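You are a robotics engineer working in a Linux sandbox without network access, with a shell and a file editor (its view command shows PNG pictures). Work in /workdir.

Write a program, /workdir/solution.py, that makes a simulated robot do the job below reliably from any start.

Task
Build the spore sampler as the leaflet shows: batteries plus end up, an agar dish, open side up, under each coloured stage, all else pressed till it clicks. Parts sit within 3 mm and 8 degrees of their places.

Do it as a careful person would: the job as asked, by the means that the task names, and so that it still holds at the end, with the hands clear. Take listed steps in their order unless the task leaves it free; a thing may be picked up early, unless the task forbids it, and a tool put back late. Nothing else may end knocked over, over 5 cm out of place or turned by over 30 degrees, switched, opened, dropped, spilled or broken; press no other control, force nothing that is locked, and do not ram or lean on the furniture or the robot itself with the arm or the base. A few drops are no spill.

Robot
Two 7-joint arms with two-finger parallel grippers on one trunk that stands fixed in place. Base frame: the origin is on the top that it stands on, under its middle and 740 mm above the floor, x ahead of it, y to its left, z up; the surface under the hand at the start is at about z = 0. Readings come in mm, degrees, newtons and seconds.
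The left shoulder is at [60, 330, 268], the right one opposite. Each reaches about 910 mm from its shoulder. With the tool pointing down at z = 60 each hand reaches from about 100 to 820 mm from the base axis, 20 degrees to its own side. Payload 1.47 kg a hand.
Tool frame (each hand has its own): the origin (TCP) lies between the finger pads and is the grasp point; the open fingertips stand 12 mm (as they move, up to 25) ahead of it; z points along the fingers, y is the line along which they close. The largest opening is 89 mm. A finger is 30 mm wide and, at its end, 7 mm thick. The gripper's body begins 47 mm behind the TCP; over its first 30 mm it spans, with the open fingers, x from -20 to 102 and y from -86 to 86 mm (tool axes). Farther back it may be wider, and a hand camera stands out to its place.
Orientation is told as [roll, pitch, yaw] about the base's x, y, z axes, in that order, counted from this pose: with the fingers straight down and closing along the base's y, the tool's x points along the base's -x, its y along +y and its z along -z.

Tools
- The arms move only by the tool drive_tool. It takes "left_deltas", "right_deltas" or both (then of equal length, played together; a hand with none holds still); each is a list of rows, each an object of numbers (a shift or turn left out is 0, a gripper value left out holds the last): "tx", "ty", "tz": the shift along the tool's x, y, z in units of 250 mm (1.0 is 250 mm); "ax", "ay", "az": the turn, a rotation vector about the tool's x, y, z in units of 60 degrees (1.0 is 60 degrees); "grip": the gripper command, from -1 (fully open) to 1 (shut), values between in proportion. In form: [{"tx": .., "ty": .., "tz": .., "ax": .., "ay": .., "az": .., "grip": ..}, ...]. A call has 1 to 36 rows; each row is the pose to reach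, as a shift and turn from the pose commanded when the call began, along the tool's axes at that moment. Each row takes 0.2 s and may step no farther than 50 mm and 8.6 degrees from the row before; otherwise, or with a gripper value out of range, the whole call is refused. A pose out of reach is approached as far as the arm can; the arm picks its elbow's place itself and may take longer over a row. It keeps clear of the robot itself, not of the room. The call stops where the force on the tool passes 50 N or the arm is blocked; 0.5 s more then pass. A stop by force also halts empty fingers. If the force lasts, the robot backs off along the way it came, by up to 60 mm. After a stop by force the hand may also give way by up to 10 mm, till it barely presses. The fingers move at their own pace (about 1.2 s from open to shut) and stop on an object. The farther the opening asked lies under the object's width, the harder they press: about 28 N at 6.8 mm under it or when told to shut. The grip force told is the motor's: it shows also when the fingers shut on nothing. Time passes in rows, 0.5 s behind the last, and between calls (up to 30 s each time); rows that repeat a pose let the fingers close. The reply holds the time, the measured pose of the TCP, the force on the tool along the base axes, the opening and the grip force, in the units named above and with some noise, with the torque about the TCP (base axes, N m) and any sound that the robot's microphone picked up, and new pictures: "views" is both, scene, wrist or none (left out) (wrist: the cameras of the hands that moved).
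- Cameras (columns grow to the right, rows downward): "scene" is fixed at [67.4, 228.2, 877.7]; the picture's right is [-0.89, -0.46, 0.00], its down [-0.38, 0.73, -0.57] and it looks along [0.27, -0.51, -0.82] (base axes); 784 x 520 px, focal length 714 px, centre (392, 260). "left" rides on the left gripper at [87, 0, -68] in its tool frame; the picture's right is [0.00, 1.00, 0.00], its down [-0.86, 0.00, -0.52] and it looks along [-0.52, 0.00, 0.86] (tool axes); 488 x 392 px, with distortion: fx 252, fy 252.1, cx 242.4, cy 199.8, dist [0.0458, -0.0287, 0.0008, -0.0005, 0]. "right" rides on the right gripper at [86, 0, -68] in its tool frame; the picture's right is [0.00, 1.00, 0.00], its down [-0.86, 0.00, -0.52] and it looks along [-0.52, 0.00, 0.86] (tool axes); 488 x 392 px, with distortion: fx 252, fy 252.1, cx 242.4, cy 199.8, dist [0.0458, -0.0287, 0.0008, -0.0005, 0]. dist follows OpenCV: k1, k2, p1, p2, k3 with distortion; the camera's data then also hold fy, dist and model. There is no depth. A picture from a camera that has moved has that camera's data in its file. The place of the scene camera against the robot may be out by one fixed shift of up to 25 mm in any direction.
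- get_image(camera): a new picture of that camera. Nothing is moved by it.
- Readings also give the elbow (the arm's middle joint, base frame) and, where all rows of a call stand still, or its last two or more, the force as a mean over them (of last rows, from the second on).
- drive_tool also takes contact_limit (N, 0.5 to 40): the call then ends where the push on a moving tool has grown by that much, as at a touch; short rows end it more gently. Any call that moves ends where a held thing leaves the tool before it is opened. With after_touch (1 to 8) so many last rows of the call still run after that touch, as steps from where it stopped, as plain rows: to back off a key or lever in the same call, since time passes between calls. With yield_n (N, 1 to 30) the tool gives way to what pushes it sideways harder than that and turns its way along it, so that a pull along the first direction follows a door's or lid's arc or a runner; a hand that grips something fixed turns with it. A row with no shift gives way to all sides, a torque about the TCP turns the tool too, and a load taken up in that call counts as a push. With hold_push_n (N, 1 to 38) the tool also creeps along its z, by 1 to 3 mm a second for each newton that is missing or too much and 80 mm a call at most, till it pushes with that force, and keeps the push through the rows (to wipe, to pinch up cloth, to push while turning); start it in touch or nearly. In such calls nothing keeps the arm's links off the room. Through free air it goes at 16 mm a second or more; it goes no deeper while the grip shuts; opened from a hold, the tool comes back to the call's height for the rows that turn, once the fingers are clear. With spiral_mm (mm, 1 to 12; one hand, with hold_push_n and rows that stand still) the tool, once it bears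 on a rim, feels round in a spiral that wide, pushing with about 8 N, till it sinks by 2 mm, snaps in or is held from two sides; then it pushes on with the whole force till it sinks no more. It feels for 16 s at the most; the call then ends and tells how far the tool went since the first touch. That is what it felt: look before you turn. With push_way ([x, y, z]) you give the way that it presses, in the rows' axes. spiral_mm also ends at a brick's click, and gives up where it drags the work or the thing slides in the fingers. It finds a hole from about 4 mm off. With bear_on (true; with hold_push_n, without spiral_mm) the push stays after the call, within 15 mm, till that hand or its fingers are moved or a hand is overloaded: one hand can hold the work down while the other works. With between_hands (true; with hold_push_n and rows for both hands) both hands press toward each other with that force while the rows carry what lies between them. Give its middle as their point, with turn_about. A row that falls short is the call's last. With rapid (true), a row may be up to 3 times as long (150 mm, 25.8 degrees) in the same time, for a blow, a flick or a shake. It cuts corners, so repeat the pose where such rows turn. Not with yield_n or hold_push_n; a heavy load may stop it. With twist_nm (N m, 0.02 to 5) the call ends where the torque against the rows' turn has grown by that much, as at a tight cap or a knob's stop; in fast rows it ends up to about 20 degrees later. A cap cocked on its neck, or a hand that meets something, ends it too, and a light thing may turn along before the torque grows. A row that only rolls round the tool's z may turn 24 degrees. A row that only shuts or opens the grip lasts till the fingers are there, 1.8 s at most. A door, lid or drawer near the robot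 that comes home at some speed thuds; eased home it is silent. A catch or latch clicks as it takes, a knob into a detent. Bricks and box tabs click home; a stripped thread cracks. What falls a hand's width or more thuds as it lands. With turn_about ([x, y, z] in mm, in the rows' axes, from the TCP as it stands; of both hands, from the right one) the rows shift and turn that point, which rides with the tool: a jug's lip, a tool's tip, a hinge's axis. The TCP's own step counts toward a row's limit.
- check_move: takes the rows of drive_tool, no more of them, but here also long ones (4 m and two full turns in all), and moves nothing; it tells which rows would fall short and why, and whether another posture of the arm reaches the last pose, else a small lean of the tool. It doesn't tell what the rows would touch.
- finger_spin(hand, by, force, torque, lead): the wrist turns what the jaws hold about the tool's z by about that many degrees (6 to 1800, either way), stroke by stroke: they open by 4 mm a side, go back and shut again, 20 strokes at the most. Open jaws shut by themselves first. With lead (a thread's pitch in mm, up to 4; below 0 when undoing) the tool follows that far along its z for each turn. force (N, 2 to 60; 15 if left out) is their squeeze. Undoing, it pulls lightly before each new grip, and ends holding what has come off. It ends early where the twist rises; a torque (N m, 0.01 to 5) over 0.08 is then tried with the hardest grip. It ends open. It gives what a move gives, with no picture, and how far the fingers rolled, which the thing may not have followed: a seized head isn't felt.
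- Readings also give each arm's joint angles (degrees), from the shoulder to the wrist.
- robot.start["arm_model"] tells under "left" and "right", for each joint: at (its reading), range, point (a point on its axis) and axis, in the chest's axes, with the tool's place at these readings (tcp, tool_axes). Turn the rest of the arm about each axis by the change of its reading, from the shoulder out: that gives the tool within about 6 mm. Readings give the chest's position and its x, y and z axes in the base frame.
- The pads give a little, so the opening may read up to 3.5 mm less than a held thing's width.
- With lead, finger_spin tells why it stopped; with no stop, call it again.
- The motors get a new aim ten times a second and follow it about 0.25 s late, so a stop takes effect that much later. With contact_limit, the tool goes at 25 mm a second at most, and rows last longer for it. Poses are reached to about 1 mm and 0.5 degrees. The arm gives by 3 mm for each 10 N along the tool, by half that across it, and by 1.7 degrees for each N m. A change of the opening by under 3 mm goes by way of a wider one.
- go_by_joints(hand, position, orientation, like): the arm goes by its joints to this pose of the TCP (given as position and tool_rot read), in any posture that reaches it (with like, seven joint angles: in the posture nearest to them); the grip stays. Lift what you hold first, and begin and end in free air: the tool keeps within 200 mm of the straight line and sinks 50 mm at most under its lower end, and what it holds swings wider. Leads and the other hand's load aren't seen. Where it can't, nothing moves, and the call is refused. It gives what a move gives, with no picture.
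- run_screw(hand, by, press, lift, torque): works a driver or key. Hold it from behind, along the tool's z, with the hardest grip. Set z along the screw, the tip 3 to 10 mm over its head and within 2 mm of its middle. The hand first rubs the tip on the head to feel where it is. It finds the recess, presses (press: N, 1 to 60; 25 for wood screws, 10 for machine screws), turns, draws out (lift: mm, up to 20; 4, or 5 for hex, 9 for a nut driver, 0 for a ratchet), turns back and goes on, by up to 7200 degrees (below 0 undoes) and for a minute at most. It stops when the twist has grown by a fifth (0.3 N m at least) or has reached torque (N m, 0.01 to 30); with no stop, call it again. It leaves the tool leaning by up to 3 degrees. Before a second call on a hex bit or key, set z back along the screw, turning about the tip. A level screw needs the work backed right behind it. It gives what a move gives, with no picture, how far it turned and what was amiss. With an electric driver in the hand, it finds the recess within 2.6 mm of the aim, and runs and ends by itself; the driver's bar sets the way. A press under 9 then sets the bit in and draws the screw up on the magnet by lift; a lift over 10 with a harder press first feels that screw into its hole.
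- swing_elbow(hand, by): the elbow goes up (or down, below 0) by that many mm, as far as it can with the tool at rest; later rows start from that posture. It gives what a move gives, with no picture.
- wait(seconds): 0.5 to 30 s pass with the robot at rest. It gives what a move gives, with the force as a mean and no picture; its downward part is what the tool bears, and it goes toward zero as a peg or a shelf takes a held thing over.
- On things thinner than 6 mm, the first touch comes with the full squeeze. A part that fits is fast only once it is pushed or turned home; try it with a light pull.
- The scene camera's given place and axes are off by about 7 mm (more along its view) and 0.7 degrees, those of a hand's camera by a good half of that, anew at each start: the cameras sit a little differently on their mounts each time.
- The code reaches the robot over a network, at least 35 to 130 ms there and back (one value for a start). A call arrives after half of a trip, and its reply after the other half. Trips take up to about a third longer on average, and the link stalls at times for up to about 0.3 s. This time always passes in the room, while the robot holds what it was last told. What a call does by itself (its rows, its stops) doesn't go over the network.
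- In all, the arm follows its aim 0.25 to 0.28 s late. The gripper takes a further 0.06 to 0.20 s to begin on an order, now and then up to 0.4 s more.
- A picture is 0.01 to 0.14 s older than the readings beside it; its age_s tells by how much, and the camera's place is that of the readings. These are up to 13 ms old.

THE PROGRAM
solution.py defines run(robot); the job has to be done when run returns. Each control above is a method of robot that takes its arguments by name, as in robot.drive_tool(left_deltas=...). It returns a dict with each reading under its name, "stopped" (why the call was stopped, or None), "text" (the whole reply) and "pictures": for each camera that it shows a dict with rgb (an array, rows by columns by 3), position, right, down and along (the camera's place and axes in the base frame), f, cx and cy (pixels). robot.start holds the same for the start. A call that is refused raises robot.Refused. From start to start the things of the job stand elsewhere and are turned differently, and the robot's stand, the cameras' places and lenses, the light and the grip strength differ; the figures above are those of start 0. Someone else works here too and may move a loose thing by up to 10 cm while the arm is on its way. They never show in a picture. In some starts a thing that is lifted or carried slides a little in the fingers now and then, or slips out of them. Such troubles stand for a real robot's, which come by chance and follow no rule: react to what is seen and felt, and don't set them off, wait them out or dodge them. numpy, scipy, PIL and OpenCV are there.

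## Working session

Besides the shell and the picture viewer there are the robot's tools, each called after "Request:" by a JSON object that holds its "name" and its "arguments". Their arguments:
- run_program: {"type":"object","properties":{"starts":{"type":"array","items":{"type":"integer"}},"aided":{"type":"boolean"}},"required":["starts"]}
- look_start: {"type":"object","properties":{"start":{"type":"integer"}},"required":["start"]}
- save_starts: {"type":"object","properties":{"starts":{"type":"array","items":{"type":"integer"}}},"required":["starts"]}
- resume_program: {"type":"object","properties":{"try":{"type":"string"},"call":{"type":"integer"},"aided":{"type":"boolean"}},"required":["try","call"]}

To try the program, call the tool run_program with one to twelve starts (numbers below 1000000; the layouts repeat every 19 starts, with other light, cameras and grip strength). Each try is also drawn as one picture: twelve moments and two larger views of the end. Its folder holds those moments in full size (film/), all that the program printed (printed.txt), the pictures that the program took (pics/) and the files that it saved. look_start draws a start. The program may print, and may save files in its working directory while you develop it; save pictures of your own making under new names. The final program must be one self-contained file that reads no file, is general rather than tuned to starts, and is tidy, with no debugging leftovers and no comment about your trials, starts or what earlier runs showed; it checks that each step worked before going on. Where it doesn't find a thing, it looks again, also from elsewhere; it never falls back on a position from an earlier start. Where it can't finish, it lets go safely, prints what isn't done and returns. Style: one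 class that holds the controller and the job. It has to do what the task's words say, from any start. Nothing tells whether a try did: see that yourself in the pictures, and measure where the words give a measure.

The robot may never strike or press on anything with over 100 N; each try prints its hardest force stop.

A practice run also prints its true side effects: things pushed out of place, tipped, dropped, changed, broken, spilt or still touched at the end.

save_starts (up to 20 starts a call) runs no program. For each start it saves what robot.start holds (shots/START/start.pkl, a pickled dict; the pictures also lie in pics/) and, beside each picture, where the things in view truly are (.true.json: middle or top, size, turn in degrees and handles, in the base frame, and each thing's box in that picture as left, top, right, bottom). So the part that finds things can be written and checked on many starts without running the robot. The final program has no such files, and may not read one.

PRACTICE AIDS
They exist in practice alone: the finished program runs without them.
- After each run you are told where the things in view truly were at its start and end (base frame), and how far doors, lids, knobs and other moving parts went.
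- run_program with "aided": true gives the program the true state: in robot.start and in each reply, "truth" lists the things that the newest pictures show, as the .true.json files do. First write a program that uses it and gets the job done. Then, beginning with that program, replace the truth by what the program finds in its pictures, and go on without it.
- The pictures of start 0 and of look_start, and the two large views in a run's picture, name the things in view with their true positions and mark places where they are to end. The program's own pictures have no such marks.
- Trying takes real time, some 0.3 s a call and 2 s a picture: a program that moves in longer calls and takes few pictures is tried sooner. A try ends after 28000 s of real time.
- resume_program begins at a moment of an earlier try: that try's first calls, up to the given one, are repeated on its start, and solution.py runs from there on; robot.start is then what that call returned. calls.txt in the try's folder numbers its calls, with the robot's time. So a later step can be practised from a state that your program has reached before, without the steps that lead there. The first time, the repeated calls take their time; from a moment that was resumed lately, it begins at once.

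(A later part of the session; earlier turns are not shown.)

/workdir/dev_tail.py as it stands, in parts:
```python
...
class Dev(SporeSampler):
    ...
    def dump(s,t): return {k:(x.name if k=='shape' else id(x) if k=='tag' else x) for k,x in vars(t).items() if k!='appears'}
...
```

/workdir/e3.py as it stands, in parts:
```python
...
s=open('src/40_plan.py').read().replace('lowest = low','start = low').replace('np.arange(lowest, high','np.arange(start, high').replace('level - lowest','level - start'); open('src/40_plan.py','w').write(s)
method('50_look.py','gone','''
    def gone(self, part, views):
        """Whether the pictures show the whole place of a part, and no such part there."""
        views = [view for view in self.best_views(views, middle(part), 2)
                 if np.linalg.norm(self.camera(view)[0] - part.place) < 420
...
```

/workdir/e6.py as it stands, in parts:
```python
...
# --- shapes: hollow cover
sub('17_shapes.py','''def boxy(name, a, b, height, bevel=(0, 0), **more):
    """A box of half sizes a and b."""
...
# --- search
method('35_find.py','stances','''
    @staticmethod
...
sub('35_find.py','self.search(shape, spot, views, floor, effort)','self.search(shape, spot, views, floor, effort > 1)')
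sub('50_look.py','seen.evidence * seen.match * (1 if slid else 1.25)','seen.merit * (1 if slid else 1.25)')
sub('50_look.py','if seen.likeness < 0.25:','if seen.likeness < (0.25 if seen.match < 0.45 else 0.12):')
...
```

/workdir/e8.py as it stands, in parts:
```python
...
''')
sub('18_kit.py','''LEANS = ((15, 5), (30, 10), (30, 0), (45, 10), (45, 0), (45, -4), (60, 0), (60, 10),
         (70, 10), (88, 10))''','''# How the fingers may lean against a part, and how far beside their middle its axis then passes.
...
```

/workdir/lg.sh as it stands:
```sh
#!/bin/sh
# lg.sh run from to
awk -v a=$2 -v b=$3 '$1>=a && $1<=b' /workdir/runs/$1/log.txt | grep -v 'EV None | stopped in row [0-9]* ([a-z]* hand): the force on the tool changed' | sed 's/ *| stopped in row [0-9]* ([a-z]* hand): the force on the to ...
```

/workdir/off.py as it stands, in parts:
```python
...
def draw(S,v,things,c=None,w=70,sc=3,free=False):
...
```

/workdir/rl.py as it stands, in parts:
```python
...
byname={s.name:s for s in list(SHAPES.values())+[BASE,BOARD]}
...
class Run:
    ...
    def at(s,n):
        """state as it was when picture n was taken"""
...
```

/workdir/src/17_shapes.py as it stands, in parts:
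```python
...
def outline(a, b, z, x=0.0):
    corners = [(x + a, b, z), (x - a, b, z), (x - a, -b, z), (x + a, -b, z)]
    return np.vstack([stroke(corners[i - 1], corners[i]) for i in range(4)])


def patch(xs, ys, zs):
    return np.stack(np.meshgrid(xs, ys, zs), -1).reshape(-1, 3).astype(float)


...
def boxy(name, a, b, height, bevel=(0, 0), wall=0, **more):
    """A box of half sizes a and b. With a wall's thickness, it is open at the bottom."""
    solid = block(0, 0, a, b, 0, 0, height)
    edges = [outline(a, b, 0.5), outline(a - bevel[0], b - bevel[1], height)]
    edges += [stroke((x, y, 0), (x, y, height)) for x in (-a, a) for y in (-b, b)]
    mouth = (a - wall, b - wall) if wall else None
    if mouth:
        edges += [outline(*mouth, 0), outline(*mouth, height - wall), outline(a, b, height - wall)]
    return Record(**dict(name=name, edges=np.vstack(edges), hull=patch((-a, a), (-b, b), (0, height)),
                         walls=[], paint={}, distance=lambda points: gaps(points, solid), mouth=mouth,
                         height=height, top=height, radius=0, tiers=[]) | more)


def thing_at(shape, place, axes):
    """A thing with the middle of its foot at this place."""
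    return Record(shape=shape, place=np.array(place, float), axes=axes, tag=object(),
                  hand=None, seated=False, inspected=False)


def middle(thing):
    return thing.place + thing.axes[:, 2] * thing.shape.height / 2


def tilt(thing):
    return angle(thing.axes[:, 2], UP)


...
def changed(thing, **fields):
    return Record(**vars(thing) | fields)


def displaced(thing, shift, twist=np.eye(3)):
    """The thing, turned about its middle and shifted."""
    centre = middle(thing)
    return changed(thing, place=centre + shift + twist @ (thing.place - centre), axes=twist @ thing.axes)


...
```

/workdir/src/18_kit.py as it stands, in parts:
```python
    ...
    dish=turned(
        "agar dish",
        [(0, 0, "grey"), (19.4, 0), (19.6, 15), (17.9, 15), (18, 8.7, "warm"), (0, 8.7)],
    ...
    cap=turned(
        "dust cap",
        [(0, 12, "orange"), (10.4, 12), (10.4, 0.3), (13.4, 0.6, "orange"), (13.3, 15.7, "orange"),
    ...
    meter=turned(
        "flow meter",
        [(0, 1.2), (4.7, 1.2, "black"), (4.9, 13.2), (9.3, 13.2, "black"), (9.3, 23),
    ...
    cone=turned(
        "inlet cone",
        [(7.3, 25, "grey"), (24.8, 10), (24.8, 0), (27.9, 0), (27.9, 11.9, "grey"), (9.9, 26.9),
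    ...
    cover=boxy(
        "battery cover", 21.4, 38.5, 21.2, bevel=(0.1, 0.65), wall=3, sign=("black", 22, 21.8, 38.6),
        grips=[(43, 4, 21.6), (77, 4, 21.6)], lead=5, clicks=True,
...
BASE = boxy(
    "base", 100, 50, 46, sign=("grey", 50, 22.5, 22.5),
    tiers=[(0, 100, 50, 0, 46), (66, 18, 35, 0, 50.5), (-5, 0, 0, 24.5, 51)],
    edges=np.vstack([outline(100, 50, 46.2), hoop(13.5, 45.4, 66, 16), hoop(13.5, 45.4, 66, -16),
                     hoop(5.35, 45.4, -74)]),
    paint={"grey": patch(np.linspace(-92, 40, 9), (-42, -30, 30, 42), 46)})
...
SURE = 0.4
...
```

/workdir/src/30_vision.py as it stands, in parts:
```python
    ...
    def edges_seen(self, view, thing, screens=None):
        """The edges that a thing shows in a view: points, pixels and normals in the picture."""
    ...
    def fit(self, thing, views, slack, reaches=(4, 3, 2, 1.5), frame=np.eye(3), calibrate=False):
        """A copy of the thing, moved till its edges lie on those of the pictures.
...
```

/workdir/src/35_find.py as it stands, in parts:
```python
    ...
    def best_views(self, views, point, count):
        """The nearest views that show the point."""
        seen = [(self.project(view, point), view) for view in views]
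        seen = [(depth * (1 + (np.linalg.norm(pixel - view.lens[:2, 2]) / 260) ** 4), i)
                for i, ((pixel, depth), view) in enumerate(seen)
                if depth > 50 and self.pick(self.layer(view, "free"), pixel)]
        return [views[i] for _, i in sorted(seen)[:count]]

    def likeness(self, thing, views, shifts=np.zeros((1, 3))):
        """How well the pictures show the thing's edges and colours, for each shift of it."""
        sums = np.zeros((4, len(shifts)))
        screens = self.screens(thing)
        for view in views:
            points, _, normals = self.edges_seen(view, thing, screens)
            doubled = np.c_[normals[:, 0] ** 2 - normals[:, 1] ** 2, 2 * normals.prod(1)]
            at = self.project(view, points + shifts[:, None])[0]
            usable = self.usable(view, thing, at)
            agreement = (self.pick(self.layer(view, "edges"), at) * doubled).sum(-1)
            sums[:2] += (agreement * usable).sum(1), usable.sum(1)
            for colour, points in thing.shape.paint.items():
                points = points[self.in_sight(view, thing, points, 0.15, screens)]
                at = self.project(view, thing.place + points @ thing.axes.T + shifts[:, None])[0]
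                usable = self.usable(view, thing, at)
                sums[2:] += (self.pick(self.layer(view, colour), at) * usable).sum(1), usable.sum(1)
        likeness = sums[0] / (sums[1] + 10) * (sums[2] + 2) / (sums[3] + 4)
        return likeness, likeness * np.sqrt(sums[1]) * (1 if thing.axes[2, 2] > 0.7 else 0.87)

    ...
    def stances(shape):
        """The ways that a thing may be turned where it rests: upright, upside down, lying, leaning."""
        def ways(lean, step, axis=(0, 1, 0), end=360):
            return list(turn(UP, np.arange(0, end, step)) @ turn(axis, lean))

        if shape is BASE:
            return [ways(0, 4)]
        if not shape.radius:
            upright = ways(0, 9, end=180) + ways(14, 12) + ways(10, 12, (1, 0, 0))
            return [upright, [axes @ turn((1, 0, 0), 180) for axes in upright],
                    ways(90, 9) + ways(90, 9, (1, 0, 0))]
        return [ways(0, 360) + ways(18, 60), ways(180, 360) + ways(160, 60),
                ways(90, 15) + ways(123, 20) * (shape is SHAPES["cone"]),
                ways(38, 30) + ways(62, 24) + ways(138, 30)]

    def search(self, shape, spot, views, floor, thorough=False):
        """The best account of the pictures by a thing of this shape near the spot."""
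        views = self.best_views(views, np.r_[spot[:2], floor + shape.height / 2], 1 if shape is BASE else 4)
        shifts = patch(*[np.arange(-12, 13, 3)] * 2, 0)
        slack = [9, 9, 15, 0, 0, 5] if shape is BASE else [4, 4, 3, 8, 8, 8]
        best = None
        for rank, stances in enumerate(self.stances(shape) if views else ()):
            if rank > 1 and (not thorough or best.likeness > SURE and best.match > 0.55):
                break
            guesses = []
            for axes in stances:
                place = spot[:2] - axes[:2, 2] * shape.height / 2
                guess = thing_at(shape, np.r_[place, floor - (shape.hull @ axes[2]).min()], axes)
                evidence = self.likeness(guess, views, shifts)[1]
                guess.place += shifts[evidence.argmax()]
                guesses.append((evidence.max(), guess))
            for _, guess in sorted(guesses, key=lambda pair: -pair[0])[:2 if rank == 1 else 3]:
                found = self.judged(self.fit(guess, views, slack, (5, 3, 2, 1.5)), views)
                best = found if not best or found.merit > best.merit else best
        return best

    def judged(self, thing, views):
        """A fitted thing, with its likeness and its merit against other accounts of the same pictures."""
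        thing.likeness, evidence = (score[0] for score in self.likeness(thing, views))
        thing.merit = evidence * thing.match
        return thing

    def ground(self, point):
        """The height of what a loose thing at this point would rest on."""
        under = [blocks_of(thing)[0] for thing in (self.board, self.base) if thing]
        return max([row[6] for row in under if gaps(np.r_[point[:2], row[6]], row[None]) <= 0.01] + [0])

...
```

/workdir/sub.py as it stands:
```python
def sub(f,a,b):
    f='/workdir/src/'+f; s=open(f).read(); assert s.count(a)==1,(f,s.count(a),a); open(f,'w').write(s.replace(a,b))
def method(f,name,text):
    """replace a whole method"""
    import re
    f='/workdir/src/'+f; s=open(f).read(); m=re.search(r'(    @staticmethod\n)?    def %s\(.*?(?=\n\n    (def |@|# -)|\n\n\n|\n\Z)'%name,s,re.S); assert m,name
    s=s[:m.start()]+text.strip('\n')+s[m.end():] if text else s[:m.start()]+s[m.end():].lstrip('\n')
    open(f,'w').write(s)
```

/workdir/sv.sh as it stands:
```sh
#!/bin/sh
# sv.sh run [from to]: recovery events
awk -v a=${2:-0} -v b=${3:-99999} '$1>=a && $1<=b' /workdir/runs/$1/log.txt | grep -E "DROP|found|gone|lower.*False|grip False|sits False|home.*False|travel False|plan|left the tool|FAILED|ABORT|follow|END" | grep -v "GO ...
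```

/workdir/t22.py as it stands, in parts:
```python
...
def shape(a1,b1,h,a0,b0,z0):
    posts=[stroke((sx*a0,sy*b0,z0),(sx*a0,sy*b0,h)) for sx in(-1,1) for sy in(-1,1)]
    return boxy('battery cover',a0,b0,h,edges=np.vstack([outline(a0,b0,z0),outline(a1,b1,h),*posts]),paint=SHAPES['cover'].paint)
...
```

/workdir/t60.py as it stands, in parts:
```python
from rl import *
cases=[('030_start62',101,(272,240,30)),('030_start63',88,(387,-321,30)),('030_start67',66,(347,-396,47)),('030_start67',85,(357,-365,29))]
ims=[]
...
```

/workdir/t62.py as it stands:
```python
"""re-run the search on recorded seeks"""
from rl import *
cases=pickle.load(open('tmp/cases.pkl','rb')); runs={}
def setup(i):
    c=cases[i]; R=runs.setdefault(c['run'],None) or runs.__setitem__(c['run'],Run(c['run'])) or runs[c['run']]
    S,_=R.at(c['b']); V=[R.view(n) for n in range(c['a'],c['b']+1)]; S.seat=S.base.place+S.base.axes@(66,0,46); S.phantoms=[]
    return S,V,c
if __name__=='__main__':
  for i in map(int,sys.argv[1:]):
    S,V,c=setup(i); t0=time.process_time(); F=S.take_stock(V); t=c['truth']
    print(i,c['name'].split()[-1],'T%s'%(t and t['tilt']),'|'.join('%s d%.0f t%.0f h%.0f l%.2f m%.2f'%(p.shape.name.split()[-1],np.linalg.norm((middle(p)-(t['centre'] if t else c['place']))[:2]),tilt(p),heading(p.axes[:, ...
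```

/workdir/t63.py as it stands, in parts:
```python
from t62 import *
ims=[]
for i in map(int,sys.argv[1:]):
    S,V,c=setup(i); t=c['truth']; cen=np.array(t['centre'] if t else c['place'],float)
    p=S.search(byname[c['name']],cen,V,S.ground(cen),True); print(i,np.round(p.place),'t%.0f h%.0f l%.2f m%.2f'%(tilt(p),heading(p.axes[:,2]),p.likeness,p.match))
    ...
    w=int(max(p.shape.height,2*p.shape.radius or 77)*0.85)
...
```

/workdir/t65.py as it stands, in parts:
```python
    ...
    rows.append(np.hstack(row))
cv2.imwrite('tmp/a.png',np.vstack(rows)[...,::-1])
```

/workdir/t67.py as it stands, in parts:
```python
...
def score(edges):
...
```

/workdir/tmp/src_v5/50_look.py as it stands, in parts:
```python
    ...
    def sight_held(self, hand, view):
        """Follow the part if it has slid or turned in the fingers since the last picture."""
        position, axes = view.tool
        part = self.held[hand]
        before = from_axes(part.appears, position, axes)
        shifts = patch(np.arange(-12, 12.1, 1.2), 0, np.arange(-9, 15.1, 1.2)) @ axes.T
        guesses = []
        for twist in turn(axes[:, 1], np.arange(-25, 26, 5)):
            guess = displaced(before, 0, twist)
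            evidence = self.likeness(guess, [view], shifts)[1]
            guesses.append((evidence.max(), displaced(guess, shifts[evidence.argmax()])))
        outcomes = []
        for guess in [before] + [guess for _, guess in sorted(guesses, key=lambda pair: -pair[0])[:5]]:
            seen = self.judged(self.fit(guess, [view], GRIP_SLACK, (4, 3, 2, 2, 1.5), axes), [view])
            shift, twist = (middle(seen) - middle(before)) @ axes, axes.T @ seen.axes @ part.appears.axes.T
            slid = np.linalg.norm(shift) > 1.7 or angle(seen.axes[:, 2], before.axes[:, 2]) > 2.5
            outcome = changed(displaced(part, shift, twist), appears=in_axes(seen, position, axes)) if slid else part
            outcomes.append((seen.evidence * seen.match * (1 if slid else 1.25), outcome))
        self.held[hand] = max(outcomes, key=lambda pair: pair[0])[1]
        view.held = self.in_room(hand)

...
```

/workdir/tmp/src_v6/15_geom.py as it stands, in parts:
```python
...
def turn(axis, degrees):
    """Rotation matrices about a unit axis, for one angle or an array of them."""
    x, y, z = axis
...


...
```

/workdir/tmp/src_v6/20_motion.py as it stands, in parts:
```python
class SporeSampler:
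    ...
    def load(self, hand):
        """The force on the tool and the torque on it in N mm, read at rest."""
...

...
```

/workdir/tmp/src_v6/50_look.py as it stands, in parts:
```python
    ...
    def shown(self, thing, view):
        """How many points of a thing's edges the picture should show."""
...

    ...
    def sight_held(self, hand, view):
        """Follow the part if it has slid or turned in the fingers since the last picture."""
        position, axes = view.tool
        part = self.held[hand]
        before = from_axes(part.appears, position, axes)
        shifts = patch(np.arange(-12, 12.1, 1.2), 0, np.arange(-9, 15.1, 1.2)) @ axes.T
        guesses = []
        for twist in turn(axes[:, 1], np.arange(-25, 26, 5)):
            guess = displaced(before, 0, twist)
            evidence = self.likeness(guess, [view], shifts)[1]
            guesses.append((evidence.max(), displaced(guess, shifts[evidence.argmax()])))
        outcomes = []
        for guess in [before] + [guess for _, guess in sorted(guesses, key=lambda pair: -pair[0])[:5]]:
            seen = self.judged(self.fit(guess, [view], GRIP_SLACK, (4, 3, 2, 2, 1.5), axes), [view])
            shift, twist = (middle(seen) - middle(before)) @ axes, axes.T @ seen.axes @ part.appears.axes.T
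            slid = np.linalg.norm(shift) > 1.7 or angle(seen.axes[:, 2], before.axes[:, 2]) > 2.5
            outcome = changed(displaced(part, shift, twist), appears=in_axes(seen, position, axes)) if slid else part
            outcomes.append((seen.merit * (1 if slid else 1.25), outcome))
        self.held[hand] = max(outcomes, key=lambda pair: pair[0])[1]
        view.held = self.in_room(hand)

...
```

```bash
cd /workdir && python3 - <<'E'
from sub import *
sub('18_kit.py','wall=3,','wall=2.8,')
sub('17_shapes.py','outline(*mouth, height - wall), outline(a, b, height - wall)]','outline(*mouth, height - wall - 0.7), outline(a, b, height - wall)]')
E
cat > t68.py <<'E'
"""features of the upright and the flipped account of the same pictures"""
from t62 import *
def feats(S,p,V):
    n=sum(S.shown(p,v) for v in V); e=S.likeness(changed(p,shape=changed(p.shape,paint={})),V)[0][0]*2
    return dict(n=n,edge=e,like=p.likeness,match=p.match,merit=p.merit,tilt=tilt(p))
def both(S,p,V):
    V=S.best_views(V,middle(p),4); o=[]
    if len(V)<3: return None
    for flip in (0,180):
        q=displaced(p,0,turn(p.axes[:,1],flip if tilt(p)<90 else 180-flip)); q.tag=p.tag
        o.append(feats(S,S.judged(S.fit(q,V,[4,4,3,8,8,8],(5,3,2,1.5)),V),V))
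    return o
D=[]; done=set()
for i,c in enumerate(cases):
    if c['b']-c['a']>3 or i%2!=int(sys.argv[1]): continue
    S,V,c=setup(i); t=c['truth']
    fl=c['tilt']>160 or (t and t['tilt']>160) or i==3
    if fl and c['name'] in('agar dish','dust cap','battery cover') or fl and 'stage' in c['name']:
        if i in(101,137): continue
        p=S.search(byname[c['name']],c['place'],V,S.ground(c['place'])); o=both(S,p,V)
        if o: D.append((c['name'].split()[-1],'flipped',i,o))
    for p in S.parts:
        key=(c['run'],tuple(np.round(p.place/20)))
        if not p.seated and tilt(p)<20 and np.linalg.norm(p.place-c['place'])<130 and p.shape.name not in('battery','flow meter','inlet cone') and key not in done:
            o=both(S,p,V)
            if o and o[0]['match']>0.4: D.append((p.shape.name.split()[-1],'up',i,o)); done.add(key)
pickle.dump(D,open('tmp/flip%s.pkl'%sys.argv[1],'wb')); print(len(D))
E
time (python3 t68.py 0 & python3 t68.py 1; wait)
cat > t69.py <<'E'
import pickle,numpy as np
D=pickle.load(open('tmp/flip0.pkl','rb'))+pickle.load(open('tmp/flip1.pkl','rb'))
F={'merit':lambda f:f['like']*f['n']**.5*f['match'],'l*n*m':lambda f:f['like']*f['n']*f['match'],'n(m-.3)':lambda f:f['n']*(f['match']-.3),'n(m-.4)':lambda f:f['n']*(f['match']-.4),'ln(m-.3)':lambda f:f['like']*f['n']*(f['match']-.3),
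'n(l-.2)':lambda f:f['n']*(f['like']-.2),'l*n^.75*m':lambda f:f['like']*f['n']**.75*f['match']}
for kind in ('cover','dish','stage','cap'):
    print(kind,[sum(d[0]==kind and d[1]==s for d in D) for s in('up','flipped')])
    for name,f in F.items():
        r={s:np.sort([f(d[3][1])/f(d[3][0]) for d in D if d[0]==kind and d[1]==s]) for s in('up','flipped')}
        print('  %-10s up max'%name,np.round(r['up'][-3:],2),'flipped min',np.round(r['flipped'][:3],2))
E
python3 t69.py
```

```text
71
76
cover [2, 27]
  merit      up max [0.53 0.53] flipped min [1.08 1.11 1.12]
  l*n*m      up max [0.65 0.67] flipped min [1.36 1.38 1.4 ]
  n(m-.3)    up max [0.43 0.45] flipped min [1.36 1.37 1.39]
  n(m-.4)    up max [0.07 0.12] flipped min [1.31 1.34 1.35]
  ln(m-.3)   up max [0.31 0.33] flipped min [1.31 1.33 1.33]
  n(l-.2)    up max [0.92 0.99] flipped min [1.36 1.39 1.4 ]
  l*n^.75*m  up max [0.59 0.59] flipped min [1.21 1.25 1.25]
dish [46, 2]
  merit      up max [0.05 0.13 0.32] flipped min [36.04 57.37]
  l*n*m      up max [0.04 0.09 0.22] flipped min [25.74 42.18]
  n(m-.3)    up max [0.49 0.51 0.52] flipped min [1.96 4.1 ]
  n(m-.4)    up max [0.49 0.5  0.52] flipped min [-8.36  4.94]
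  ln(m-.3)   up max [0.03 0.08 0.18] flipped min [ 50.95 141.08]
  n(l-.2)    up max [-0.13 -0.05  0.18] flipped min [-1.72 -1.64]
  l*n^.75*m  up max [0.04 0.11 0.27] flipped min [30.46 49.19]
stage [44, 10]
  merit      up max [0.76 0.83 0.83] flipped min [1.44 1.6  1.62]
  l*n*m      up max [0.63 0.67 0.67] flipped min [1.19 1.33 1.33]
  n(m-.3)    up max [0.66 0.72 0.72] flipped min [1.55 1.91 1.93]
  n(m-.4)    up max [0.65 0.72 0.72] flipped min [-3.98  2.44  3.52]
  ln(m-.3)   up max [0.61 0.63 0.64] flipped min [1.8  2.35 2.42]
  n(l-.2)    up max [0.73 0.84 0.84] flipped min [0.84 0.9  0.93]
  l*n^.75*m  up max [0.69 0.75 0.75] flipped min [1.31 1.46 1.47]
cap [15, 1]
  merit      up max [0.52 0.52 0.53] flipped min [1.12]
  l*n*m      up max [0.67 0.7  0.72] flipped min [1.5]
  n(m-.3)    up max [0.71 0.71 0.72] flipped min [1.8]
  n(m-.4)    up max [0.54 0.54 0.55] flipped min [1.8]
  ln(m-.3)   up max [0.47 0.47 0.49] flipped min [1.5]
  n(l-.2)    up max [1.1  2.99 2.99] flipped min [1.36]
  l*n^.75*m  up max [0.59 0.61 0.61] flipped min [1.3]
real	2m27.687s
user	4m16.192s
sys	0m3.855s
```

```bash
cd /workdir && python3 - <<'E'
from sub import *
method('35_find.py','search','''
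    def search(self, shape, spot, views, floor, thorough=False):
        """The best account of the pictures by a thing of this shape near the spot."""
        views = self.best_views(views, np.r_[spot[:2], floor + shape.height / 2], 1 if shape is BASE else 4)
        shifts = patch(*[np.arange(-12, 13, 3)] * 2, 0)
        slack = [9, 9, 15, 0, 0, 5] if shape is BASE else [4, 4, 3, 8, 8, 8]
        best = None
        for rank, stances in enumerate(self.stances(shape) if views else ()):
            if rank > 1 and (not thorough or best.likeness > SURE + 0.1 and best.match > 0.6):
                break
            guesses = []
            for axes in stances:
                place = spot[:2] - axes[:2, 2] * shape.height / 2
                guess = thing_at(shape, np.r_[place, floor - (shape.hull @ axes[2]).min()], axes)
                evidence = self.likeness(guess, views[:3], shifts)[1]
                guess.place += shifts[evidence.argmax()]
                guesses.append((evidence.max(), guess))
            for _, guess in sorted(guesses, key=lambda pair: -pair[0])[:3]:
                found = self.judged(self.fit(guess, views, slack, (5, 3, 2, 1.5)), views)
                best = found if not best or found.merit > best.merit else best
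        if best and shape.mouth:
            twin = self.fit(displaced(best, 0, turn(best.axes[:, 1], 180)), views, slack, (3, 2, 1.5))
            best = max(best, self.judged(twin, views), key=lambda found: found.merit)
        return best
''')
method('35_find.py','judged','''
    def judged(self, thing, views):
        """A fitted thing, with its likeness and its merit against other accounts of the same pictures."""
        thing.likeness, thing.evidence = (score[0] for score in self.likeness(thing, views))
        weight = sum(self.shown(thing, view) for view in views) * (1 if tilt(thing) < 45 else 0.9)
        thing.merit = max(thing.likeness, 0) * max(thing.match - 0.3, 0.02) * weight
        return thing
''')
sub('35_find.py','''        return likeness, likeness * np.sqrt(sums[1]) * (1 if thing.axes[2, 2] > 0.7 else 0.87)''','''        return likeness, likeness * np.sqrt(sums[1])''')
sub('50_look.py','outcomes.append((seen.merit * (1 if slid else 1.25), outcome))','outcomes.append((seen.evidence * seen.match * (1 if slid else 1.25), outcome))')
sub('35_find.py','''            upright = ways(0, 9, end=180) + ways(14, 12) + ways(10, 12, (1, 0, 0))
            return [upright, [axes @ turn((1, 0, 0), 180) for axes in upright],
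                    ways(90, 9) + ways(90, 9, (1, 0, 0))]''','''            return [ways(0, 9, end=180) + ways(14, 12) + ways(10, 12, (1, 0, 0)), ways(180, 9, end=180),
                    ways(90, 9, end=180) + ways(90, 9, (1, 0, 0), 180)]''')
E
(python3 t62.py 3 4 21 55 58 70 72 123 128 132 135 136 101 > tmp/o1 & python3 t62.py 34 109 112 113 162 165 166 88 92 182 183 > tmp/o2; wait); cat tmp/o1 tmp/o2
```

```text
3 cover TNone cover d2 t9 h79 l0.68 m0.80 3s
4 cover TNone cover d0 t180 h-102 l0.64 m0.77 9s
21 cover TNone cover d0 t179 h55 l0.74 m0.82 7s
55 cover TNone cover d0 t180 h-39 l0.70 m0.75 5s
58 cover TNone cover d11 t90 h180 l0.71 m0.63 16s
70 cover TNone cover d11 t89 h90 l0.72 m0.66 38s
72 cover TNone cover d11 t91 h-90 l0.73 m0.73 23s
123 cover TNone cover d12 t89 h90 l0.68 m0.73 38s
128 cover T90 cover d1 t90 h112 l0.69 m0.66 18s
132 cover T90 cover d1 t90 h-0 l0.70 m0.70 12s
135 cover T90 cover d0 t91 h179 l0.68 m0.65 28s
136 cover T90 cover d809 t25 h-178 l0.44 m0.53 26s
101 cover T90 cover d1 t90 h0 l0.71 m0.76 12s
34 cap T180 cap d1 t180 h173 l0.53 m0.80 3s
109 cone T124 cone d1 t124 h177 l0.45 m0.69 29s
112 cone T124 cone d0 t123 h-39 l0.42 m0.57 26s
113 cone T124 cone d0 t123 h-40 l0.40 m0.59 29s
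162 cone T124 cone d1 t123 h-176 l0.33 m0.59 31s
165 cone T124 cone d1 t124 h-2 l0.40 m0.61 31s
166 cone T124  28s
88 battery T90 battery d1 t91 h-89 l0.51 m0.84 15s
92 battery T90 battery d1 t91 h-89 l0.53 m0.87 15s
182 meter T90 meter d245 t37 h169 l0.35 m0.70 28s
183 meter T90 meter d202 t84 h174 l0.31 m0.46 30s
```

```bash
cd /workdir && for s in 57 58 61 64 69 70; do echo "== $s"; ./sv.sh 030_start$s | awk '/plan cover|found.*cover/{exit} {print}' | cut -c1-90 | awk 'NR<=9 || 0' ; done; ./sv.sh 030_start61 | tail -8
```

```text
== 57
60 plan battery [421 -484 9] tilt 0 right 13 lean 0/0 w 26 seat True cpu 5.0
76 DROP battery tilt 52 [477 -489 145]
87 found [28 31] battery [480 -531 22] tilt 90 l0.64 m0.89 T90 cpu 13
87 plan battery [480 -531 22] tilt 91 right 22 lean 45/46 w 26 seat False cpu 11.7
125 found [37 40] battery [356 -490 9] tilt 0 l0.58 m0.82 T0 cpu 2
125 plan battery [356 -490 9] tilt 0 right 11 lean 0/0 w 26 seat True cpu 4.4
149 plan battery [200 -632 0] tilt 0 right 11 lean 0/0 w 26 seat True cpu 4.9
== 58
59 plan battery [446 -374 9] tilt 0 right 13 lean 0/0 w 26 seat True cpu 3.9
77 DROP battery tilt 58 [446 -309 146]
88 found [29 32] battery [388 -293 22] tilt 91 l0.63 m0.84 T90 cpu 16
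88 plan battery [388 -293 22] tilt 91 right 22 lean 79/14 w 26 seat False cpu 37.5
123 found [38 41] battery [447 -310 21] tilt 90 l0.51 m0.78 T90 cpu 17
123 plan battery [447 -310 21] tilt 90 right 23 lean 45/46 w 26 seat False cpu 9.0
163 found [47 50] battery [446 -309 9] tilt 0 l0.57 m0.73 T0 cpu 2
163 plan battery [446 -309 9] tilt 0 right 11 lean 0/0 w 26 seat True cpu 3.4
187 plan battery [310 -34 9] tilt 0 right 11 lean 0/0 w 26 seat True cpu 3.1
== 61
61 plan battery [216 -193 9] tilt 0 left 11 lean 0/0 w 26 seat True cpu 3.6
79 DROP battery tilt 48 [238 -190 151]
93 found [29 32] battery [272 -208 22] tilt 91 l0.58 m0.85 T90 cpu 17
93 plan battery [272 -208 22] tilt 92 left 17 lean 88/4 w 26 seat False cpu 28.9
108 found [35 38] battery [271 -208 22] tilt 91 l0.58 m0.88 T90 cpu 15
108 plan battery [271 -208 22] tilt 91 left 17 lean 88/3 w 26 seat False cpu 26.4
123 found [41 44] battery [272 -208 22] tilt 91 l0.60 m0.86 T90 cpu 14
123 plan battery [272 -208 22] tilt 91 left 17 lean 88/3 w 26 seat False cpu 27.0
138 found [47 50] battery [272 -207 22] tilt 91 l0.60 m0.86 T90 cpu 13
== 64
62 plan battery [408 -43 9] tilt 0 left 11 lean 0/0 w 26 seat True cpu 3.1
77 DROP battery tilt 74 [238 1 143]
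89 found [29 32] battery [261 35 22] tilt 90 l0.54 m0.80 T90 cpu 20
89 plan battery [261 35 22] tilt 90 left 28 lean 90/8 w 50 seat False cpu 57.1
126 found [38 41] battery [234 -1 22] tilt 91 l0.52 m0.86 T90 cpu 19
126 plan battery [234 -1 22] tilt 91 left 24 lean 60/31 w 26 seat False cpu 10.2
140 found [44 47] battery [353 169 20] tilt 64 l0.33 m0.41 T90 cpu 14
148 found [48 51] battery [234 -2 20] tilt 89 l0.58 m0.86 T90 cpu 22
156 found [52 55] battery [354 167 18] tilt 60 l0.35 m0.54 T90 cpu 14
== 69
58 plan battery [192 -335 9] tilt 0 right 21 lean 30/30 w 26 seat True cpu 4.2
78 DROP battery tilt 94 [268 -400 153]
89 found [28 31] battery [243 -391 22] tilt 90 l0.56 m0.64 T90 cpu 20
89 plan battery [243 -391 22] tilt 91 right 26 lean 90/45 w 50 seat False cpu 19.2
128 found [37 40] battery [268 -398 21] tilt 90 l0.52 m0.76 T90 cpu 16
128 plan battery [268 -398 21] tilt 90 right 25 lean 45/46 w 26 seat False cpu 9.9
164 found [46 49] battery [269 -401 9] tilt 0 l0.52 m0.81 T0 cpu 1
164 plan battery [269 -401 9] tilt 0 right 14 lean 15/15 w 26 seat True cpu 3.7
192 plan battery [228 -487 9] tilt 0 right 13 lean 15/15 w 26 seat True cpu 4.2
== 70
70 found [26 29] battery [175 52 12] tilt 90 l0.50 m0.75 T90 cpu 17
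70 plan battery [175 52 12] tilt 90 left 16 lean 88/8 w 26 seat False cpu 20.4
108 found [35 38] battery [270 -199 21] tilt 90 l0.46 m0.75 T90 cpu 24
108 plan battery [270 -199 21] tilt 90 left 21 lean 60/30 w 26 seat False cpu 9.4
146 found [44 47] battery [269 -198 9] tilt 0 l0.45 m0.80 T0 cpu 2
146 plan battery [269 -198 9] tilt 0 left 11 lean 0/0 w 26 seat True cpu 3.4
161 DROP battery tilt 46 [238 101 129]
172 found [51 54] battery [251 84 21] tilt 90 l0.47 m0.80 T90 cpu 15
172 plan battery [251 84 21] tilt 90 left 25 lean 45/45 w 26 seat False cpu 9.2
228 plan battery [272 -208 22] tilt 91 left 17 lean 88/3 w 26 seat False cpu 27.6
231 plan battery [268 -205 22] tilt 91 left 15 lean 88/3 w 26 seat False cpu 28.4
236 plan battery [272 -208 22] tilt 91 left 15 lean 88/3 w 26 seat False cpu 28.9
270 found [94 97] battery [238 -217 21] tilt 90 l0.50 m0.87 T90 cpu 18
270 plan battery [238 -217 21] tilt 90 left 21 lean 45/45 w 26 seat False cpu 10.0
304 found [103 106] battery [237 -219 9] tilt 0 l0.42 m0.80 T0 cpu 2
304 FAILED battery
307 END t 850 net 0 pops 0
```

```bash
cd /workdir && ./lg.sh 030_start61 88 108 | cut -c1-130; cat > t70.py <<'E'
from rl import *
R=Run('030_start61'); ims=[]
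for n in (33,34):
    S,v=R.at(n); p=[p for p in S.parts if tilt(p)>60][0]; ims.append(draw(S,v,[p],w=0,sc=1.3,free=True)); print(S.shown(p,v),len(S.edges_seen(v,p)[0]))
cv2.imwrite('tmp/a.png',np.hstack(ims)[...,::-1])
E
python3 t70.py
```

```text
93 183s found [29 32] battery [272.0 -208.2 22.6] tilt 91.9 like 0.58 match 0.85 ERR[-0.5 0.7 -0.2] tilt90 cpu 17
93 183s seek done {}
93 183s plan battery [272.0 -208.2 22.6] tilt 92 left cost 17.6 lean 88/4 w 26 open 38 seat False cpu 28.9
96 216s sight v33 battery [272.4 -208.1 22.6] tilt 91.9 like 0.40 match 0.61 ERR[-0.4 0.4 -0.2] tilt90 moved [0.4 0.0 -0.0]
98 218s sight v34 battery [271.7 -202.9 22.6] tilt 91.9 like 0.05 match 0.49 ERR[-2.7 3.6 -0.2] tilt90 moved [-0.7 5.3 -0.0]
98 218s seek [292.6 -222.6 21.8] {'battery': 1}
108 233s found [35 38] battery [271.9 -208.2 22.8] tilt 91.2 like 0.58 match 0.88 ERR[-0.5 0.8 0.3] tilt90 cpu 15
108 233s seek done {}
108 233s plan battery [271.9 -208.2 22.8] tilt 91 left cost 17.0 lean 88/3 w 26 open 38 seat False cpu 26.4
64 64
44 67
```

View /workdir/tmp/a.png

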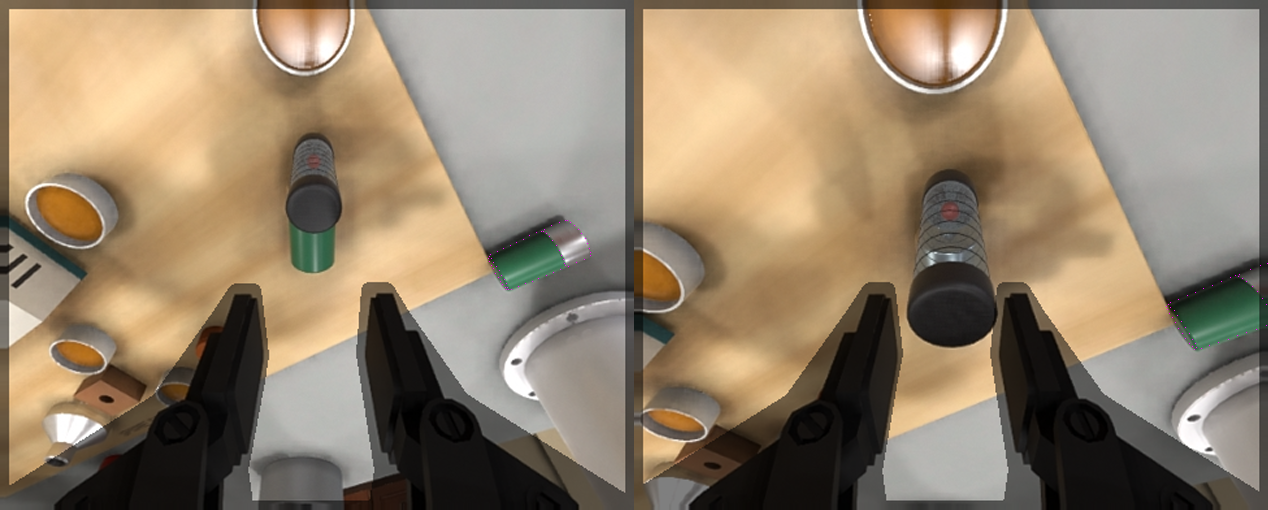

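```bash
cd /workdir && for s in 58 69; do echo "== $s"; ./sv.sh 030_start$s | grep -E "cover" | cut -c1-100 | tail -9; done; ./sv.sh 030_start69 | grep -E "cone|travel" | cut -c1-100|head -12;  ./sv.sh 030_start65 | grep -E "cone|travel" | cut -c1-100|head -12; ./lg.sh 030_start65 436 490 | cut -c1-140
```

```text
== 58
233 DROP cover tilt 67 [296 -400 134]
244 found [70 73] cover [308 -366 30] tilt 178 l0.76 m0.85 cpu 9
244 plan cover [308 -366 30] tilt 178 right 45 lean 158/20 w 77 seat False cpu 56.0
256 plan cover [308 -366 30] tilt 178 right 45 lean 158/20 w 77 seat False cpu 55.7
295 found [84 87] cover [476 -402 29] tilt 89 l0.67 m0.73 cpu 27
295 plan cover [476 -402 29] tilt 90 right 20 lean 45/45 w 77 seat True cpu 2.4
335 lower cover False from [0 0 12] to [-1 0 12]
362 found [97 100] cover [487 -399 9] tilt 0 l0.61 m0.71 cpu 5
362 plan cover [487 -399 9] tilt 0 right 6 lean 0/0 w 43 seat True cpu 3.3
== 69
254 found [69 72] cover [260 -473 31] tilt 179 l0.76 m0.84 T180 cpu 10
254 plan cover [260 -473 31] tilt 179 right 21 lean 150/30 w 77 seat False cpu 15.4
291 found [78 81] cover [238 -461 30] tilt 90 l0.45 m0.69 cpu 60
291 plan cover [238 -461 30] tilt 90 right 28 lean 30/60 w 77 seat True cpu 2.1
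325 lower cover False from [-0 -0 10] to [-0 -0 7]
344 lower cover False from [-0 -1 11] to [0 2 7]
361 lower cover False from [0 0 10] to [0 -0 7]
385 found [93 96] cover [369 -551 9] tilt 0 l0.65 m0.70 T0 cpu 5
385 plan cover [369 -551 9] tilt 0 right 6 lean 0/0 w 43 seat True cpu 2.8
492 travel False right [239 27 220] -> [291 -149 148] cpu 0.5
592 plan cone [227 -129 9] tilt 0 right 3 lean 0/0 w 20 seat True cpu 2.9
607 DROP cone tilt 70 [267 -160 131]
618 found [143 146] cone [302 -134 38] tilt 123 l0.33 m0.59 T124 cpu 40
618 plan cone [302 -134 38] tilt 123 left 36 lean 88/35 w 56 seat True cpu 4.7
639 travel False left [229 -32 140] -> [379 -267 175] cpu 1.1
661 found [152 155] cone [250 -101 39] tilt 123 l0.34 m0.58 T124 cpu 37
661 plan cone [250 -101 39] tilt 124 left 18 lean 120/4 w 56 seat False cpu 13.8
696 found [161 164] cone [250 -101 39] tilt 123 l0.38 m0.59 T124 cpu 37
696 plan cone [250 -101 39] tilt 124 left 18 lean 120/4 w 56 seat False cpu 13.6
730 found [170 173] cone [250 -101 39] tilt 123 l0.40 m0.61 T124 cpu 33
730 plan cone [250 -101 39] tilt 124 left 18 lean 120/4 w 56 seat False cpu 14.4
394 plan cone [196 -133 9] tilt 0 left 5 lean 0/0 w 20 seat True cpu 2.6
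410 DROP cone tilt 47 [237 -130 156]
451 found [110 123] cone [397 -140 39] tilt 124 l0.45 m0.69 T124 cpu 27
459 found [124 127] cone [397 -140 38] tilt 123 l0.41 m0.63 T124 cpu 33
459 plan cone [397 -140 38] tilt 123 right 22 lean 135/36 w 56 seat False cpu 11.2
477 travel False right [409 -135 180] -> [401 -99 124] cpu 0.5
498 found [133 136] cone [418 -84 38] tilt 123 l0.53 m0.61 T124 cpu 7
498 plan cone [418 -84 38] tilt 123 right 19 lean 120/3 w 56 seat False cpu 14.7
534 found [142 145] cone [439 -70 38] tilt 123 l0.42 m0.57 T124 cpu 25
534 plan cone [439 -70 38] tilt 123 right 21 lean 120/7 w 56 seat False cpu 14.0
548 found [148 151] cone [653 -73 29] tilt 98 l0.34 m0.31 T124 cpu 32
622 found [182 185] cone [515 -419 29] tilt 60 l0.42 m0.42 T124 cpu 34
451 783s found [110 123] inlet cone [397.5 -140.8 39.4] tilt 124.1 like 0.45 match 0.69 ERR[-1.0 0.1 0.2] tilt124 cpu 27
451 783s seek done {}
451 783s seek [381.0 -139.9 28.2] {'cone': 1}
459 821s found [124 127] inlet cone [397.7 -140.7 38.4] tilt 123.5 like 0.41 match 0.63 ERR[-0.9 0.3 -0.6] tilt124 cpu 33
459 821s seek done {}
459 821s plan inlet cone [397.7 -140.7 38.4] tilt 123 right cost 22.3 lean 135/36 w 56 open 68 seat False cpu 11.2
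462 855s sight v128 inlet cone [398.1 -140.5 38.4] tilt 123.5 like 0.44 match 0.50 ERR[-0.5 0.7 -0.6] tilt124 moved [0.4 0.2 -0.0]
464 856s sight v129 inlet cone [398.4 -140.5 38.4] tilt 123.5 like 0.45 match 0.53 ERR[-0.3 0.4 -0.6] tilt124 moved [0.3 0.0 0.0]
467 861s grip True w 55.2 at [408.4 -136.7 51.8]
468 861s gripped v130 inlet cone [398.1 -141.3 39.1] tilt 123.5 like 0.45 match 0.53 ERR[0.4 -0.3 0.1] tilt124 change [-0.1 0.0 -0.1] appear
471 864s GO refused right [401.7 -99.3 180.0] it found no way there; nothing moved
472 864s GO refused right [391.7 -106.1 124.0] it found no way there; nothing moved
473 864s GO refused right [391.7 -106.1 140.0] it found no way there; nothing moved
475 866s GO refused right [391.7 -106.1 124.0] it found no way there; nothing moved
477 866s GO refused right [391.7 -106.1 140.0] it found no way there; nothing moved
477 866s travel False right [409.9 -135.8 180.0] -> [401.7 -99.3 124.0] cpu 0.5
479 869s held v131 inlet cone [416.6 -100.7 117.0] tilt 90.1 like 0.45 match 0.53 ERR[-0.4 -0.7 -0.0] tilt90 change [0.0 0.0 0.0] 0.0 deg
481 873s held v132 inlet cone [417.2 -99.9 47.9] tilt 90.1 like 0.45 match 0.53 ERR[-0.9 0.1 -0.1] tilt90 change [0.0 0.0 0.0] 0.0 deg
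487 881s lower inlet cone True from [0.5 -1.0 10.7] to [0.1 -0.5 -0.0] F [-0.2 -1.2 0.6] un 0
489 884s seek [417.1 -80.2 36.9] {'cone': 1}
```

```bash
cd /workdir && grep -h "gone" runs/030_*/log.txt runs/029_*/log.txt -H | sed 's/runs.//; s/.log.txt//; s/, / /g' | awk '{$2=""; print}' | cut -c1-125; cat > t70.py <<'E'
from rl import *
ims=[]
for r,n,c in (('030_start63',132,(484,-182)),('030_start58',74,(177,-333))):
    S,v=Run(r).at(n); p=min(S.parts,key=lambda p:np.linalg.norm(p.place[:2]-c)); ims.append(draw(S,v,[p],w=0,sc=1.3,free=True)); print(S.shown(p,v),len(S.edges_seen(v,p)[0]),p.place,tilt(p))
cv2.imwrite('tmp/a.png',np.hstack(ims)[...,::-1])
E
python3 t70.py
```

```text
030_start58:248  gone [74] agar dish [177.4 -333.2 5.0] tilt 20.4 like 0.61 match 0.73 ERR[-0.2 -0.5 -0.9] tilt18
030_start58:502  gone [135] dust cap [366.5 49.0 9.0] tilt 0.0 like 0.74 match 0.86 ERR[-0.5 0.0 -0.1] tilt0
030_start58:1001  gone [197] agar dish [177.1 -333.1 5.5] tilt 17.8 like 0.68 match 0.83 ERR[0.8 -0.1 -0.4] tilt17
030_start62:313  gone [91] yellow stage [382.0 173.6 9.0] tilt 0.0 like 0.60 match 0.77 ERR[47.0 34.6 -0.5] tilt0
030_start63:89  gone [29 30 31 32] flow meter [303.5 -299.0 9.0] tilt 0.0 like 0.33 match 0.83 ERR[41.5 -29.0 27.4] tilt90
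030_start63:460  gone [132] agar dish [484.7 -182.5 9.0] tilt 0.0 like 0.77 match 0.81 ERR[-0.3 -0.5 -0.5] tilt0
030_start63:624  gone [167 168 169 170] dust cap [380.6 93.4 9.0] tilt 0.0 like 0.69 match 0.96 ERR[-0.4 -0.6 -0.2] tilt0
90 90 [ 484.68 -182.46    9.  ] 0.00011459665254114654
90 90 [ 177.45 -333.22    5.04] 20.409974944978632
```

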